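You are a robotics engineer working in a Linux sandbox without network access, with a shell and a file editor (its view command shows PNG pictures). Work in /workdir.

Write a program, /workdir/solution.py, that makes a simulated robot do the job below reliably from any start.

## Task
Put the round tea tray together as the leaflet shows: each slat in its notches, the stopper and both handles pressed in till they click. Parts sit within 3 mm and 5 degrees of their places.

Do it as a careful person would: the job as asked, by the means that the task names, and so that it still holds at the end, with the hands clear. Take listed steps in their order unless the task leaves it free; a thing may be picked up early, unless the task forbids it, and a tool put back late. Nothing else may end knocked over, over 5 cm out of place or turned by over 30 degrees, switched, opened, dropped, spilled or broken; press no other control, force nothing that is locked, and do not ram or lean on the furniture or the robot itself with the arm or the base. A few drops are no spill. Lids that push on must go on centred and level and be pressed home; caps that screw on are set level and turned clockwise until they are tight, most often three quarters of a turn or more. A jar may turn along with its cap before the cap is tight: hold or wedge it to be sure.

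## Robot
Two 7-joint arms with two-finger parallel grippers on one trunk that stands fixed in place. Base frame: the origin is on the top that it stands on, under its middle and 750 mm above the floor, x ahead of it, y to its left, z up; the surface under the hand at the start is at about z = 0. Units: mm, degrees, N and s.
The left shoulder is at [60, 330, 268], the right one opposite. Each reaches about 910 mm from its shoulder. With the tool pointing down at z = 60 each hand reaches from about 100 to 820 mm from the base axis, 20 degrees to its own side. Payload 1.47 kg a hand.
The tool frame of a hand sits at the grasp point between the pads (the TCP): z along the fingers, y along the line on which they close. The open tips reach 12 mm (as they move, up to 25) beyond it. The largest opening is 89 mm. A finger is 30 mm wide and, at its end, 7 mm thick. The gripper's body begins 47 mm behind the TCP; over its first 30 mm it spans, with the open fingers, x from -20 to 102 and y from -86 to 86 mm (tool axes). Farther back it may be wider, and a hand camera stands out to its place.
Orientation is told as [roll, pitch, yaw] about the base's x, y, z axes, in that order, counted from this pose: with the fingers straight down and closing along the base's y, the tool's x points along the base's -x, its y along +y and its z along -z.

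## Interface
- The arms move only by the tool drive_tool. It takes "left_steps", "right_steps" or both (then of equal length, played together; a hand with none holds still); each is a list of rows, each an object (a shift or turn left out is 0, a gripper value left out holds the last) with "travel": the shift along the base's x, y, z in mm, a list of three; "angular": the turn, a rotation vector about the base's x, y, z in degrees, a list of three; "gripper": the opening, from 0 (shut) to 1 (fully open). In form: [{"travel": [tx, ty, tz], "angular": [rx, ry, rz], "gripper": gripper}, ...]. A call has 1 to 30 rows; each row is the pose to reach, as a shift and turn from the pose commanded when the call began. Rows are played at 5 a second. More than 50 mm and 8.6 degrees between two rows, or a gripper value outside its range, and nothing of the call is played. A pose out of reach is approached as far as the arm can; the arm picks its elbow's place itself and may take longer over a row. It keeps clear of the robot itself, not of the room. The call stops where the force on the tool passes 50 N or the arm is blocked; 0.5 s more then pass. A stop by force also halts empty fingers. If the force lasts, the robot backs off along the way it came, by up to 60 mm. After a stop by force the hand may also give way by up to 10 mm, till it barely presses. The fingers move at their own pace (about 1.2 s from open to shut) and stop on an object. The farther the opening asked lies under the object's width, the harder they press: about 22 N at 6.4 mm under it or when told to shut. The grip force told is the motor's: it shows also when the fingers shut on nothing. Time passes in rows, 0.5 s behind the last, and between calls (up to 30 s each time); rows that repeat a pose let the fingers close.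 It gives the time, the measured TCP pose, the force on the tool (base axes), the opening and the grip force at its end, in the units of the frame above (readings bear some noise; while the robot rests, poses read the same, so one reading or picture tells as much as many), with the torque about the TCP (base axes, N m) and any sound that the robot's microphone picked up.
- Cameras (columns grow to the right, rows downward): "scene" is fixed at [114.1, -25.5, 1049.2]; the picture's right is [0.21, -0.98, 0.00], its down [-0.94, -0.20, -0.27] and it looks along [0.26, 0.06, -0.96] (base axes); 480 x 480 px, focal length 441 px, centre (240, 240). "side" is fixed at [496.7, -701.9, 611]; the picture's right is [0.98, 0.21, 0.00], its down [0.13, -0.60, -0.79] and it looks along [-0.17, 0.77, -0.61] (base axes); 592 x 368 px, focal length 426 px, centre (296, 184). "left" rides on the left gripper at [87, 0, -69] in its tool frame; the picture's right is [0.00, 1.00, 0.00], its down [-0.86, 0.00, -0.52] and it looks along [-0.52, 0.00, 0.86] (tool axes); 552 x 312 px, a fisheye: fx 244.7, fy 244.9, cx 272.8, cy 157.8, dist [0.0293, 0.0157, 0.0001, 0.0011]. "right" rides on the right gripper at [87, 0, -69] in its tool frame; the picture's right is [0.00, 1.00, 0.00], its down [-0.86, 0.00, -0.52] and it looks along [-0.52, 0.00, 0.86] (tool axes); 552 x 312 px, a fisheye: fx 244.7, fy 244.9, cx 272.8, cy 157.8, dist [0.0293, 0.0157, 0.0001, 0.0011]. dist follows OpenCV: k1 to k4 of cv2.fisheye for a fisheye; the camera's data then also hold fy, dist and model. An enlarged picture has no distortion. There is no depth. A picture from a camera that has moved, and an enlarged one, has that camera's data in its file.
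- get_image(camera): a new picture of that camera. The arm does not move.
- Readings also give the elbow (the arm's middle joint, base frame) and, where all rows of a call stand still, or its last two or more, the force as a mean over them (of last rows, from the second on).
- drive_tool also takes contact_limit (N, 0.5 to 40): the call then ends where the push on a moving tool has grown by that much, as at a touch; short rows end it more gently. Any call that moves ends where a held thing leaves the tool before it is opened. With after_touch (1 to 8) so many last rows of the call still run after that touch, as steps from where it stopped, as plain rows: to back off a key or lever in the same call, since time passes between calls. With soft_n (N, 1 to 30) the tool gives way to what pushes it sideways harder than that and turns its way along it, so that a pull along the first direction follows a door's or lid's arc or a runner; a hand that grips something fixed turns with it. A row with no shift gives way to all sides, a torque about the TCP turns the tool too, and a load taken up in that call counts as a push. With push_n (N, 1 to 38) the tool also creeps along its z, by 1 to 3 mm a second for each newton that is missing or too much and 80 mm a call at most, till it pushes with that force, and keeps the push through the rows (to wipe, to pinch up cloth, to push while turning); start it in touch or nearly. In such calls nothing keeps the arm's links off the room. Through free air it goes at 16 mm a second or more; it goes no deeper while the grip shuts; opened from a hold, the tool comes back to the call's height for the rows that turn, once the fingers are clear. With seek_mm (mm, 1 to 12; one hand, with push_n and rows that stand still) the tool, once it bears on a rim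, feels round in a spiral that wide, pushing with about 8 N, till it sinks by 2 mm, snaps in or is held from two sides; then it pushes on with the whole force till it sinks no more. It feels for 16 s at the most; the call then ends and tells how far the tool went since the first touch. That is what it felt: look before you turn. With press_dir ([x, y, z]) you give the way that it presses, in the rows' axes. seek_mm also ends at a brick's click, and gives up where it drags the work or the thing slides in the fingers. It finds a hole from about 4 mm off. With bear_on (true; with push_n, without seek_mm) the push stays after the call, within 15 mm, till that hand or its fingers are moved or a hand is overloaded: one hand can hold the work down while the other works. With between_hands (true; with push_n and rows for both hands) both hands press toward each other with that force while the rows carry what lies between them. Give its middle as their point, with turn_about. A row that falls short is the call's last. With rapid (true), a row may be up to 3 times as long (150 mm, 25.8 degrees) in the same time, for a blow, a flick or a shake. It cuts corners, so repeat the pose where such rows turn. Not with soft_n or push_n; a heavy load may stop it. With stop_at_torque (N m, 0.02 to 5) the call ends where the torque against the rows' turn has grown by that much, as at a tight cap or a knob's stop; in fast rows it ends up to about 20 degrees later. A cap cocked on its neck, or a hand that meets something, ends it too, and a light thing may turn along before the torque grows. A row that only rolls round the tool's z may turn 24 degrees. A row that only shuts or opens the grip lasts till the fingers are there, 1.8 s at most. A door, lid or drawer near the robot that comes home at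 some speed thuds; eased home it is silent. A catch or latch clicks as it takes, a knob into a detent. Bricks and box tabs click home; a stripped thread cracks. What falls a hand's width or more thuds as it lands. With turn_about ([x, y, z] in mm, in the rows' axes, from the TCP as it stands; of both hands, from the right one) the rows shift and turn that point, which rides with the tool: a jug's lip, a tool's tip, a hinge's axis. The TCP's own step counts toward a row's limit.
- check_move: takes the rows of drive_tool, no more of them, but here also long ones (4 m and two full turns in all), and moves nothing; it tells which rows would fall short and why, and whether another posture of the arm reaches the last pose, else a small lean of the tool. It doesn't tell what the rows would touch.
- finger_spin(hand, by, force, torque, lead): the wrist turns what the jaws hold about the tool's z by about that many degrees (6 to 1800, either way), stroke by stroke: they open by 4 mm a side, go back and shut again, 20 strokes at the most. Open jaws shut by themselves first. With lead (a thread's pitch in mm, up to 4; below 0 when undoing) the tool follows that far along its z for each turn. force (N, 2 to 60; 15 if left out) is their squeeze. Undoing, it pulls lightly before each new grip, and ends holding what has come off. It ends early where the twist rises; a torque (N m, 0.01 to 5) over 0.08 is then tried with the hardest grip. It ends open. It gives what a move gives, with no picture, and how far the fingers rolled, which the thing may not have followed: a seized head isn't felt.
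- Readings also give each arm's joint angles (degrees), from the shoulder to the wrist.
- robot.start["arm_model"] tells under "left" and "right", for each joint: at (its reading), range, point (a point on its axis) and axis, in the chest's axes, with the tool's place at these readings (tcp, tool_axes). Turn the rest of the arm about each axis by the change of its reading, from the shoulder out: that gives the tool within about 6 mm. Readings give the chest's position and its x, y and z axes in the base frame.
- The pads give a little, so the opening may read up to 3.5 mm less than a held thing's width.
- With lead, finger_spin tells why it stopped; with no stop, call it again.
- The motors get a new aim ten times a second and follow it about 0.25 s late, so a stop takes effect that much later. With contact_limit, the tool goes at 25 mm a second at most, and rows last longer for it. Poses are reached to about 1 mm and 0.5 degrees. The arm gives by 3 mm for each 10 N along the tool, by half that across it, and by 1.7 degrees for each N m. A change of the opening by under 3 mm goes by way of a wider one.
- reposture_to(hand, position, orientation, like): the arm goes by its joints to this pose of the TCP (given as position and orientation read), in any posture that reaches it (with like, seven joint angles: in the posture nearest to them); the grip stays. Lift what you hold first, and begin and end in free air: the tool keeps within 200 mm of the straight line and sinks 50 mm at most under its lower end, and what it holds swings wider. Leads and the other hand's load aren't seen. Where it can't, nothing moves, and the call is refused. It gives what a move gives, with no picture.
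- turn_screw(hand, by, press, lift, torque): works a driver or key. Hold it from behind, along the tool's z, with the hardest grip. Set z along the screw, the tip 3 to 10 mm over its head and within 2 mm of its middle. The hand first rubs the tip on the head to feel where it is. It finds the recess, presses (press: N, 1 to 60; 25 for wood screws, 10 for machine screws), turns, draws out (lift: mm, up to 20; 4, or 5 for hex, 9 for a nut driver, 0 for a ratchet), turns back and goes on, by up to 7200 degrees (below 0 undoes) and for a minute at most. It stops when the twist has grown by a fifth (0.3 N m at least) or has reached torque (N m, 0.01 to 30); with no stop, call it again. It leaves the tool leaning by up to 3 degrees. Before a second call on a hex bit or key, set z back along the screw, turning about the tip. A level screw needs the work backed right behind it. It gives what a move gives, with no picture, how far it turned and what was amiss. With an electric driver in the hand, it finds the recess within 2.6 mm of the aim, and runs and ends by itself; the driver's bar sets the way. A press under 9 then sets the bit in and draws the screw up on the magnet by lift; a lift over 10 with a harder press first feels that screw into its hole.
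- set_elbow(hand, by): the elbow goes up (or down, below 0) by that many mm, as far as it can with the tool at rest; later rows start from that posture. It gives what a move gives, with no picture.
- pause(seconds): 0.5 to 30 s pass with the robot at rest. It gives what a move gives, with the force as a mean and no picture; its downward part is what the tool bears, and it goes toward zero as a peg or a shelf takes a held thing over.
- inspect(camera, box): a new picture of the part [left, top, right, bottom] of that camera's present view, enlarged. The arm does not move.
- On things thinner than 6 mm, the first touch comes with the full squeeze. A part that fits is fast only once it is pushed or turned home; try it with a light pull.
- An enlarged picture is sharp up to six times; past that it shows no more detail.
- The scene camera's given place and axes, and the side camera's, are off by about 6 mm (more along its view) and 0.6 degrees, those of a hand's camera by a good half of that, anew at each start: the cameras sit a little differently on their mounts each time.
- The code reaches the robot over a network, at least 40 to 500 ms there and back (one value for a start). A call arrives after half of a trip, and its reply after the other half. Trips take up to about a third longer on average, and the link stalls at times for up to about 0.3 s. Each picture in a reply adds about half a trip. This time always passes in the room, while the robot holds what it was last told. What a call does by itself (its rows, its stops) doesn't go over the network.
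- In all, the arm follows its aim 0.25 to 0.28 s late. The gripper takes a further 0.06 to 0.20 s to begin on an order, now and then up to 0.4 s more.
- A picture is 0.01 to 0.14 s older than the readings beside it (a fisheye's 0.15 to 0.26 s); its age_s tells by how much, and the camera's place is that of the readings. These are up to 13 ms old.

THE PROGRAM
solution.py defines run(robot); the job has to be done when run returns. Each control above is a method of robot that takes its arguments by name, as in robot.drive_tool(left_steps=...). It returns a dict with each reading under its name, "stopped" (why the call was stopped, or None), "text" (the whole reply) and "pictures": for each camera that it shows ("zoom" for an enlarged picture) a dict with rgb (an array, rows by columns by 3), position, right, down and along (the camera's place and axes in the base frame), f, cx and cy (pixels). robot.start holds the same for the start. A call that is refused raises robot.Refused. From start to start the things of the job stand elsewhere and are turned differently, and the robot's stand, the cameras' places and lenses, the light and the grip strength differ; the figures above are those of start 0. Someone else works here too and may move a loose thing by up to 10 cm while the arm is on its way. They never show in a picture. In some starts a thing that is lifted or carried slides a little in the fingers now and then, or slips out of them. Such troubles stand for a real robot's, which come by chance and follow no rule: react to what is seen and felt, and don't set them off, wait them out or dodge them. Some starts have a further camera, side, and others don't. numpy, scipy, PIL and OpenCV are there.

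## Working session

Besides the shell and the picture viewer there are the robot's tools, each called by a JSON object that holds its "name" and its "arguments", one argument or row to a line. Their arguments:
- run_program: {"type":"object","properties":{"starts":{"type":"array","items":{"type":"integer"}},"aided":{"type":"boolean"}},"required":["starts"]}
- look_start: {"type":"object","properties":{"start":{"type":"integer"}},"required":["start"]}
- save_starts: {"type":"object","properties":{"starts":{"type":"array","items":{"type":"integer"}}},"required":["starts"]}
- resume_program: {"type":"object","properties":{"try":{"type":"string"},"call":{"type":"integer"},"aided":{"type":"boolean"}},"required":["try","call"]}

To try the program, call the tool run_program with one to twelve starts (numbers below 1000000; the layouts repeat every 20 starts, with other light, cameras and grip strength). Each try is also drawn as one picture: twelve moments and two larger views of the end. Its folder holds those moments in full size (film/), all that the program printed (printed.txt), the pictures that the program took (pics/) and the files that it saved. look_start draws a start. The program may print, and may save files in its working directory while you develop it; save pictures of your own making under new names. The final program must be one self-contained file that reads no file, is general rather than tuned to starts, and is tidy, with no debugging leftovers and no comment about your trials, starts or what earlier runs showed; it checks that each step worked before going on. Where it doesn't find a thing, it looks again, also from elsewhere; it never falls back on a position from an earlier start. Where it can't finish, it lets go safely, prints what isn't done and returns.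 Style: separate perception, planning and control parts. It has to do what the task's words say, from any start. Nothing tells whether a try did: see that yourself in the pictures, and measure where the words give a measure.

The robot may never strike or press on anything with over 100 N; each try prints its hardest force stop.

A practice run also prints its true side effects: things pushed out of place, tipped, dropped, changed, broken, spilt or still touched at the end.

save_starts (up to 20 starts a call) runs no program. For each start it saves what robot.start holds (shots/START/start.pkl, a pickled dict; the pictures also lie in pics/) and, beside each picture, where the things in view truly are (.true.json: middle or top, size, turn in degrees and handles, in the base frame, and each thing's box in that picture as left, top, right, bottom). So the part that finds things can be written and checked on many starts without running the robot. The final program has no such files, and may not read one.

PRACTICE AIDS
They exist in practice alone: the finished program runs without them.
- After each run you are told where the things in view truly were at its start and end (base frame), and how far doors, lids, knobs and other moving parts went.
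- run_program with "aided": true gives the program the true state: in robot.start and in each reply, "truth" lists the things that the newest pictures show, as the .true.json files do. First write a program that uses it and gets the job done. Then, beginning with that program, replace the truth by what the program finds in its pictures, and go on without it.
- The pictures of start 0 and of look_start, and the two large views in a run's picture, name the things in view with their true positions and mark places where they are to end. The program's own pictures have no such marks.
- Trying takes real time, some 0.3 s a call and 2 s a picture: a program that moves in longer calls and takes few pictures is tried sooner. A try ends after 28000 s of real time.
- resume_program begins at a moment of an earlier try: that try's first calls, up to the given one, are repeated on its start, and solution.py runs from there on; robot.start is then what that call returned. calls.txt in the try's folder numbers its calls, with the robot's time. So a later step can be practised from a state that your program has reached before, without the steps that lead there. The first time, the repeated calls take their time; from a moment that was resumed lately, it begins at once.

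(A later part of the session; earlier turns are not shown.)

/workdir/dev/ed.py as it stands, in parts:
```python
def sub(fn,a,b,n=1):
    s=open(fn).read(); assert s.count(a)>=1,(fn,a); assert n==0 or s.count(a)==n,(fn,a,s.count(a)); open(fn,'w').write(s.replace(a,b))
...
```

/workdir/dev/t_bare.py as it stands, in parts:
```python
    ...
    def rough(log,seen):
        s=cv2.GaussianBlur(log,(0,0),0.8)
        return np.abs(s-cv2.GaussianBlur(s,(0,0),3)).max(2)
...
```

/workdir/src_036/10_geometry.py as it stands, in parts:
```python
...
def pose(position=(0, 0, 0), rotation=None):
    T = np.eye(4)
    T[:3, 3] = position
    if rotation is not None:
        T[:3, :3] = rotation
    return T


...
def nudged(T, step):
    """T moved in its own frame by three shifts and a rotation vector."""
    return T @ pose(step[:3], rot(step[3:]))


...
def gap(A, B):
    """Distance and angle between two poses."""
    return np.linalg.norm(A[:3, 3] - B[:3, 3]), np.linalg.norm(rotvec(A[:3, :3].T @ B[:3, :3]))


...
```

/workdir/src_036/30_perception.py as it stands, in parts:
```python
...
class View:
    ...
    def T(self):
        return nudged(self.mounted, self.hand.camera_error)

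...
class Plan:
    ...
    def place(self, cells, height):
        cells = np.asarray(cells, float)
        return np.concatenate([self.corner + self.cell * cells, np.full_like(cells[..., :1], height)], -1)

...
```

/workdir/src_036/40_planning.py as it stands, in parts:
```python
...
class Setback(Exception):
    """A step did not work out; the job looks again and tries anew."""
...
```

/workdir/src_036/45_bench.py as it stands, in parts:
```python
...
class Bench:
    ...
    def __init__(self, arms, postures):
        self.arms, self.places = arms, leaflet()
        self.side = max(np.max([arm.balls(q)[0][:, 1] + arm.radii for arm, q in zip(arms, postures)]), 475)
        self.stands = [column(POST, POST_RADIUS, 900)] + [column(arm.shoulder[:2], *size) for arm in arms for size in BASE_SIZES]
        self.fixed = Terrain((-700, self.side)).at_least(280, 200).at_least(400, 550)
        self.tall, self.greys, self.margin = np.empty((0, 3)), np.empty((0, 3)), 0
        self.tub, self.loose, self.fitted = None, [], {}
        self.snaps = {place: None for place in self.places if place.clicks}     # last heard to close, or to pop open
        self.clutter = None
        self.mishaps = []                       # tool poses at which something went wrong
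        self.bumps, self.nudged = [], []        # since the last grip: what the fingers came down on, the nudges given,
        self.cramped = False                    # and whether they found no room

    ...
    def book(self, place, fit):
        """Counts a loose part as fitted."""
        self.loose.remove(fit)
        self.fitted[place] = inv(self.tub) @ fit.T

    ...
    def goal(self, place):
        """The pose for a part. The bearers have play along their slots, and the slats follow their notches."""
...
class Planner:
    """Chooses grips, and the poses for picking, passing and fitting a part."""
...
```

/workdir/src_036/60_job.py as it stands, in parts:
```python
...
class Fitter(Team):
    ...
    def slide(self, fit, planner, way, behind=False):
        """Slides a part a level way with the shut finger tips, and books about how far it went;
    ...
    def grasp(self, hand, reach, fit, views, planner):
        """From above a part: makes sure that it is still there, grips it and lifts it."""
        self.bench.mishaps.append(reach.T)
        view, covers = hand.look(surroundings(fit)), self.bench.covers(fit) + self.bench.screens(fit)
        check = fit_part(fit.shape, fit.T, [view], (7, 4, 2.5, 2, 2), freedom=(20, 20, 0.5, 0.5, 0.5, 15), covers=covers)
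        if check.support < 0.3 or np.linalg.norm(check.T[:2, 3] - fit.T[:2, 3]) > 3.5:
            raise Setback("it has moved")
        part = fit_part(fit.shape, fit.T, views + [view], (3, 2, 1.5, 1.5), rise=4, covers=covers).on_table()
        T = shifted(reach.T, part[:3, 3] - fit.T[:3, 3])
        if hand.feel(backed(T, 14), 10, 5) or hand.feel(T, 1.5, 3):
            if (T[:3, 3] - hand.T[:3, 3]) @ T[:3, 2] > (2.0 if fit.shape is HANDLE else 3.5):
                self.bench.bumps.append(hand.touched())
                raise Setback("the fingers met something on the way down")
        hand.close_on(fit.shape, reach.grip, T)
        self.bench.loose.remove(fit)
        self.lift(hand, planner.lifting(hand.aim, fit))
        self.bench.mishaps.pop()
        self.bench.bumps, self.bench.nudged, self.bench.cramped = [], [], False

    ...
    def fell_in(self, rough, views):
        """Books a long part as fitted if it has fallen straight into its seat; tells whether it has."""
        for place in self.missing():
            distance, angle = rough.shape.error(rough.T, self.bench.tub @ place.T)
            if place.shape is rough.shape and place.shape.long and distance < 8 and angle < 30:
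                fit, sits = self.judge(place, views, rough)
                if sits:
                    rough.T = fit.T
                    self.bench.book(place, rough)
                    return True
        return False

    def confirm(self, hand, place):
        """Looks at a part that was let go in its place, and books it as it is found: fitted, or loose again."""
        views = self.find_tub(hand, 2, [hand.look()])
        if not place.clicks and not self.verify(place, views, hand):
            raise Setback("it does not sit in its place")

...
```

View /tmp/a.png

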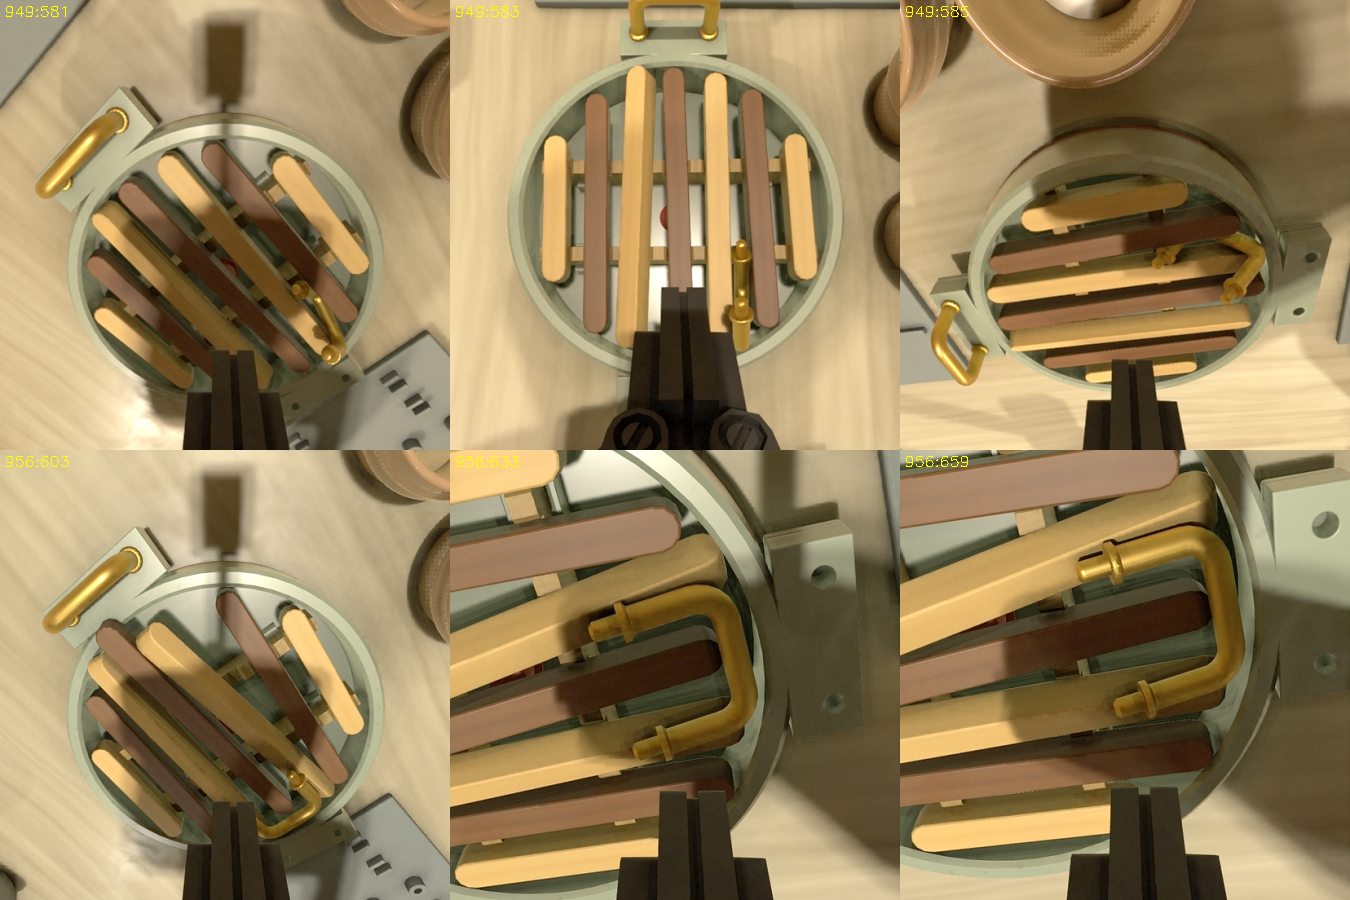

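```bash
cd /workdir; cat src/50_control.py; cat src/00_head.py; cat dev/ed.py
```

```text
# ======================================================================
# Control: the two hands
# ======================================================================

class Link:
    """The robot, with its newest readings."""

    def __init__(self, robot):
        self.robot, self.readings = robot, robot.start
        self.on_snap = None     # is told whether a snap fit closed or popped open, and where the lower tool was

    def call(self, name, **arguments):
        try:
            reply = getattr(self.robot, name)(**arguments)
        except self.robot.Refused as refusal:
            raise Blocked(f"{name} was refused: {refusal}") from None
        if "left_position" in reply:
            self.readings = reply
        for sound in re.findall("snap|click|pop", str(reply.get("heard"))):
            tools = self.readings["left_position"], self.readings["right_position"]
            self.on_snap(sound != "pop", min(tools, key=lambda position: position[2]))
        return reply


@dataclass
class Held:
    shape: Shape
    T: np.ndarray       # the part in the tool's frame
    width: float
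    setbacks: int = 0

    def roll_over(self):
        """Notes that a slat is held across its height rather than its width, or the other way round."""
        self.T, self.width = self.T @ spin(90 * X), round(self.shape.size[1:].sum() - self.width)


class Hand:
    """One arm with its gripper and its camera.

    Each move ends a little off its aim, anew each time. So moves are reckoned from the aim,
    which the rows of drive_tool count from, and not from the measured pose."""

    GIVE = np.array([0.15, 0.15, 0.3])      # mm for each N, along the tool's axes

    def __init__(self, link, side):
        self.link, self.side = link, side
        self.arm = Arm(side, link.robot.start)
        self.lens = link.robot.start["pictures"][side]
        self.camera_error, self.held = np.zeros(6), None
        self.aim = self.T

    def _read(self, name):
        return np.array(self.link.readings[f"{self.side}_{name}"], float)

    @property
    def T(self):
        turn = Rotation.from_euler("xyz", self._read("orientation"), degrees=True)
        return pose(self._read("position"), turn.as_matrix() @ TOOL_DOWN)

    @property
    def q(self):
        return self._read("joint angles")

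    @property
    def force(self):
        return self._read("wrist_force")

    @property
    def opening(self):
        return float(self._read("opening"))

    @property
    def load(self):
        return self.held and apply(self.held.T, self.held.shape.outline)

    @property
    def part(self):
        return Fit(self.T @ self.held.T, self.held.shape)

    @property
    def boxes(self):
        return gripper_boxes(self.opening).at(self.T)

    def _arrive(self, aim):
        """Notes the aim after a move and tells that it was reached, unless the readings speak against it."""
        unloaded = self.T @ pose(-self.GIVE * (self.force @ self.T[:3, :3]))
        distance, angle = gap(aim, unloaded)
        self.aim = aim if distance < 3 and angle < 2 else unloaded
        return distance < 4 and angle < 3

    def _drive(self, rows, **options):
        return self.link.call("drive_tool", **{f"{self.side}_steps": rows}, **options)

    def _rows(self, T, pace, rest):
        shift, turn = T[:3, 3] - self.aim[:3, 3], rotvec(T[:3, :3] @ self.aim[:3, :3].T)
        count = min(int(max(np.linalg.norm(shift) / pace, np.linalg.norm(turn) / 7)) + 1, 30 - rest)
        shares = np.minimum(np.arange(1, count + rest + 1) / count, 1)
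        return [{"travel": (share * shift).tolist(), "angular": (share * turn).tolist()} for share in shares]

    def can_reach(self, T):
        """Whether the robot, which keeps clear of its own body, would take the tool straight to T."""
        reply = self.link.call("check_move", **{f"{self.side}_steps": self._rows(T, 15, 0)})
        return f"{self.side} hand would fall short" not in reply

    def line(self, T, pace=30.0, rest=1, **options):
        """Moves the tool straight to T, at most pace mm in a row; tells whether it was stopped short."""
        shift, stopped = T[:3, 3] - self.aim[:3, 3], self._drive(self._rows(T, pace, rest), **options)["stopped"]
        share = (self.T[:3, 3] - self.aim[:3, 3]) @ shift / max(shift @ shift, 1e-6) if stopped else 1
        arrived = self._arrive(blend(self.aim, T, np.clip(share, 0, 1)))
        return bool(stopped) or not arrived

    def feel(self, T, pace, limit, rest=1):
        """Moves straight to T but stops where the force has grown by limit; tells whether it did."""
        return self.line(T, pace, rest, contact_limit=limit)

    def seek(self):
        """Presses down and feels round in a spiral for a hole."""
        self._drive([{}] * 3, push_n=9, seek_mm=4, press_dir=[0, 0, -1])
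        self._arrive(self.T)

    def wipe(self, way):
        """Moves a level way while pressing down lightly."""
        self._drive([{"travel": (share * way).tolist()} for share in np.linspace(0, 1, 12)],
                    push_n=4, press_dir=[0, 0, -1])
        self._arrive(self.T)

    def burdened(self):
        """Whether more than a part hangs on the tool."""
        if self.force[2] < -0.9:
            self.link.call("pause", seconds=1.5)
        return self.force[2] < -1.3

    def touched(self):
        """Points on what a finger has come down on; the torque under a light push tells which finger it is."""
        T, tip = self.T, tip_reach(self.opening)
        self.line(backed(self.aim, -2.2), 1, rest=5)
        force, torque = self.force @ T[:3, :3], 1000 * self._read("wrist_torque") @ T[:3, :3]
        inner, outer = np.copysign(self.opening / 2 + np.array([2, 12]), -torque[0] - tip * force[1])
        return Boxes([-HALF_FINGER, HALF_FINGER, inner, outer, tip, tip], T).surface(0.7)

    def open_to(self, opening):
        self._drive([{"gripper": float(np.clip(opening / FULL_OPENING, 0, 1))}] * 2)

    def hop(self, q):
        """Goes by the joints to posture q; tells whether it got there."""
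        T = self.arm.tool(q)[0]
        reply = self.link.call("reposture_to", hand=self.side, position=T[:3, 3].tolist(),
                               orientation=roll_pitch_yaw(T[:3, :3] @ TOOL_DOWN), like=q.tolist())
        self._arrive(T)
        return not reply["stopped"] and np.abs(self.q - q).max() < 25

    def travel(self, space, q):
        """Goes to posture q along a clear route."""
        route = space.route(self.q, q)
        if route is None:
            raise Blocked(f"no clear way for the {self.side} hand")
        try:
            for stop in route:
                arrived = self.hop(stop)
                self.check_hold()
                if not arrived:
                    raise Blocked(f"the {self.side} hand was held up")
        except Blocked:
            self.arm.barred = np.vstack([self.arm.barred, q])
            raise

    def check_hold(self):
        """Makes sure that the fingers still stand as they did on the held part."""
        if self.held and not -3.5 < self.opening - self.held.width < 2.5:
            self.open_to(0)
            if self.opening < 3:
                self.held, shape = None, self.held.shape
                raise Dropped(shape)
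            self.held.width = self.opening
            raise Misheld("it has turned in the fingers")

    def close_on(self, shape, grip, T):
        """Shuts the fingers on a part that lies as a grip at tool pose T expects it."""
        self.open_to(0)
        if abs(self.opening - grip.width) > 2.4:
            raise Setback("the fingers did not close on it as they should")
        self.held = Held(shape, shifted(inv(grip.T), apply(inv(self.T), T[:3, 3]) * (1, 0, 1)), grip.width)
        if shape.kind == "slat" and (self.opening < 13.5 if grip.width == 14 else self.opening > 14):
            self.held.roll_over()

    def let_go(self, spare):
        """Opens the fingers by spare mm and draws them back off the part."""
        self.open_to(self.opening + spare)
        self.held = None
        self.feel(backed(self.aim, 25), 6, 6)

    def pixels(self, points):
        """Where points show in the hand camera's fisheye picture."""
        seen = apply(inv(nudged(self.T @ CAMERA_MOUNT, self.camera_error)), points)
        off = np.maximum(np.hypot(seen[:, 0], seen[:, 1]), 1e-9)
        angle = np.arctan2(off, seen[:, 2])
        bent = angle * (1 + sum(k * angle ** (2 * n + 2) for n, k in enumerate(self.lens["dist"])))
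        return (self.lens["cx"], self.lens["cy"]) + seen[:, :2] * (bent / off)[:, None] * self.lens["f"]

    def look(self, points=None, shields=()):
        """An enlarged picture that takes in the points, or else the middle of the view."""
        rows, columns = self.lens["rgb"].shape[:2]
        low, high = np.array([(columns - rows) / 2, 0]), np.array([(columns + rows) / 2, rows])
        if points is not None:
            pixels = self.pixels(points)
            low = np.clip(pixels.min(0), (low[0] - 50, 0), (high[0], rows - 50))
            high = np.clip(pixels.max(0), low + 50, (high[0] + 50, rows))
        picture = self.link.call("inspect", camera=self.side, box=[int(v) for v in (*low, *high)])["pictures"]["zoom"]
        told = pose(picture["position"], frame_from(x=picture["right"], z=picture["along"]))
        return View(picture, blend(told, self.T @ CAMERA_MOUNT, 0.5), self, [self.boxes, *shields])
"""Puts the round tea tray together in the leaflet's order.

The hand cameras survey the table, are calibrated on the tub and then measure
each part before it is gripped, in the fingers and after it is fitted. A part
that lies the wrong way up is passed from one hand to the other.

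Sections: geometry, shapes, perception, planning, control, the job.
"""
import itertools
import re
from collections import Counter
from contextlib import suppress
from dataclasses import dataclass
from functools import lru_cache, partial

import cv2
import numpy as np
from scipy import ndimage
from scipy.optimize import linear_sum_assignment
from scipy.spatial import ConvexHull, cKDTree
from scipy.spatial.transform import Rotation
def sub(fn,a,b,n=1):
    s=open(fn).read(); assert s.count(a)>=1,(fn,a); assert n==0 or s.count(a)==n,(fn,a,s.count(a)); open(fn,'w').write(s.replace(a,b))
def between(fn,a,b,new):
    s=open(fn).read(); assert s.count(a)==1,(fn,a,s.count(a)); i=s.index(a); j=s.index(b,i+1) if b else len(s); open(fn,'w').write(s[:i]+new+s[j:])
H,G,S,P,L,B,C,J=['/workdir/src/'+x+'.py' for x in('00_head','10_geometry','20_shapes','30_perception','40_planning','45_bench','50_control','60_job')]
```

```bash
cd /workdir; for r in runs/02[6-9]_* runs/03[0-6]_*; do n=$(grep -c "has moved" $r/printed.txt); [ "$n" -gt 1 ] && echo $r $n $(tail -2 $r/printed.txt | head -1); done; echo; cat runs/03[1-5]_*/printed.txt | grep -v "^leant\|inject" | sed 's/^[a-z ]*: //' | sort | uniq -c | sort -rn | head -30
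```

```text
runs/026_start503 2 Not fitted: short pale slat, handle, handle
runs/032_start952 2 The tray is put together.
runs/034_start725 2 The tray is put together.
runs/034_start727 4 The tray is put together.
runs/036_start944 11 Not fitted: short pale slat, handle, handle

     55 it slipped out of the fingers
     45 it lay too close to something to be gripped
     43 it cannot be fitted from this grip
     28 The tray is put together.
     20 the fingers met something on the way down
     15 it was not found
     14 it met something above its place
     14 Not fitted: stopper, bearer, bearer, longest dark slat, long pale slat, long pale slat, short dark slat, short dark slat, short pale slat, short pale slat, handle, handle
     12 Stopped: not enough values to unpack (expected 2, got 0)
     11 it has moved
      4 the fingers did not close on it as they should
      4 it did not go in
      4 Not fitted: handle
      2 it sits otherwise in the fingers than planned
      2 it is caught on something
      2 Not fitted: short pale slat, short pale slat, handle, handle
      1 it was not made out in the fingers
      1 it did not click
```

```bash
cd /workdir/dev; python - <<'E'
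from ed import *
sub(J,'''        if check.support < 0.3 or np.linalg.norm(check.T[:2, 3] - fit.T[:2, 3]) > 3.5:
            raise Setback("it has moved")
''','''        doubtful = check.support < 0.3 or np.linalg.norm(check.T[:2, 3] - fit.T[:2, 3]) > 3.5
        if doubtful and gap(fit.T, self.bench.doubted)[0] > 3:
            self.bench.doubted = fit.T
            raise Setback("it seems to have moved")
''')
sub(J,'''"""From above a part: makes sure that it is still there, grips it and lifts it."""''','''"""From above a part: makes sure that it is still there, unless it was just found there anew,
        then grips it and lifts it."""''')
sub(B,'''        self.mishaps = []                       # tool poses at which something went wrong
''','''        self.mishaps = []                       # tool poses at which something went wrong
        self.doubted = pose()                   # where a part was last missed just before the grip
''')
sub(J,'''        """Books a long part as fitted if it has fallen straight into its seat; tells whether it has."""
''','''        """Books a long part as fitted if it has fallen straight into its seat; tells whether it has.
        A slat that lies askew there is first rubbed toward its place."""
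''')
sub(J,'''                    self.bench.book(place, rough)
                    return True
        return False
''','''                    self.bench.book(place, rough)
                    return True
                if place.shape.kind == "slat" and not self.bench.nudged:
                    way = (self.bench.goal(place) - rough.T)[:3, 3] * (1, 1, 0)
                    self.bench.nudged.append((way, False))
                    if self.slide(rough, Planner(self.bench, without=rough), way):
                        raise Setback("it lay askew in its notches")
        return False
''')
E
cd ..; ./b.sh dev/hooks.py; cat dev/t10.py; sed -n 1,40p src/40_planning.py
```

```text
2605 solution.py
from rv import *
import glob
for f in ['50_control','60_job']: exec(compile(open(f'/workdir/src/{f}.py').read(),f,'exec'))
def states(run): return sorted(int(re.search(r'state_(\d+)',f)[1]) for f in glob.glob(f'/workdir/runs/{run}/state_*'))
run='035_start756'; b,arms=full_state(run,states(run)[-1]); print(len(b.fitted))
S=lambda:[v for v in b.snaps.values()]
b.heed(True,[302,0,40]); print(S()); b.heed(True,[310,106,79]); print(S()); b.heed(False,[265.6,139,64]); print(S()); b.heed(True,[298,-106,81]); print(S()); b.heed(False,[302,20,81]); print(S())
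f=lastfit(run,'measure_part',505); fit=Fit(f[3],HANDLE); b.loose=[fit]; P=Planner(b,fit)
arm,r=P.picking(arms,fit,b.places[-1]); print(r and (r.T[:3,3].round(),r.T[:3,2].round(2)))
for way,behind in P.nudges(fit)[:6]: print('   ',way.round(),behind,[bool(next(P.touches(a,fit,way,behind),None)) for a in arms])
own=Fit(b.goal(b.places[10]),HANDLE); b.unbook(b.places[10],own); print([next(Planner(b,own).touches(a,own)).T[:3,3].round(1) for a in arms]); b.book(b.places[10],own); print(len(b.fitted),len(b.loose))
g=HANDLE.grips[0]; print([r.T[:2,3].round() for r in Planner(b).restings(arms[0],HANDLE,inv(g.T),g.width,True)][:5])
b.fitted[b.places[11]]=b.places[11].T; 
for pl in b.places[3:10]:
    sl=Fit(shifted(b.goal(pl),2*Z),pl.shape); P=Planner(b); print([[bool(next(P.touches(a,sl,way),None)) for a in arms] for way in(3*Y,2*X)])
# ======================================================================
# Planning: kinematics, clearance, routes and the choice of grips
# ======================================================================

class Setback(Exception):
    """A step did not work out; the job looks again and tries anew."""
    weight = 1


class Lost(Setback):
    """A part was not found, though the table was surveyed from all sides."""
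    weight = 5


class Blocked(Setback):
    """The arm did not get to a posture."""


class Misheld(Setback):
    """A part cannot be used as it sits in the fingers."""


class Dropped(Setback):
    """A part of some shape has left the fingers."""

    def __init__(self, shape):
        super().__init__("it slipped out of the fingers")
        self.shape = shape


class Terrain:
    """Height map of what the arms keep off, within a fence on either side."""

    CORNER = np.array([-250, -800])

    def __init__(self, fence, heights=None):
        self.fence = fence
        self.heights = np.zeros((1150, 1600), np.float32) if heights is None else heights

    def _cells(self, points):
```

```bash
cd /workdir; ls runs | grep "^03[45]" | tr '\n' ' '; cd dev; timeout 300 python t10.py | tail -8
```

```text
034_start721 034_start723 034_start725 034_start727 034_start728 034_start729 034_start731 034_start732 034_start733 034_start734 034_start735 034_start737 035_start740 035_start742 035_start743 035_start744 035_start745 035_start746 035_start750 035_start752 035_start756 035_start758 035_start759 035_start763 [array([183., -96.]), array([ 170., -120.]), array([172., -85.]), array([170., -90.]), array([178., -98.])]
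[[True, True], [True, True]]
[[True, True], [True, True]]
[[True, True], [True, True]]
[[True, True], [True, True]]
[[True, True], [True, True]]
[[True, True], [True, True]]
[[True, True], [True, True]]
```

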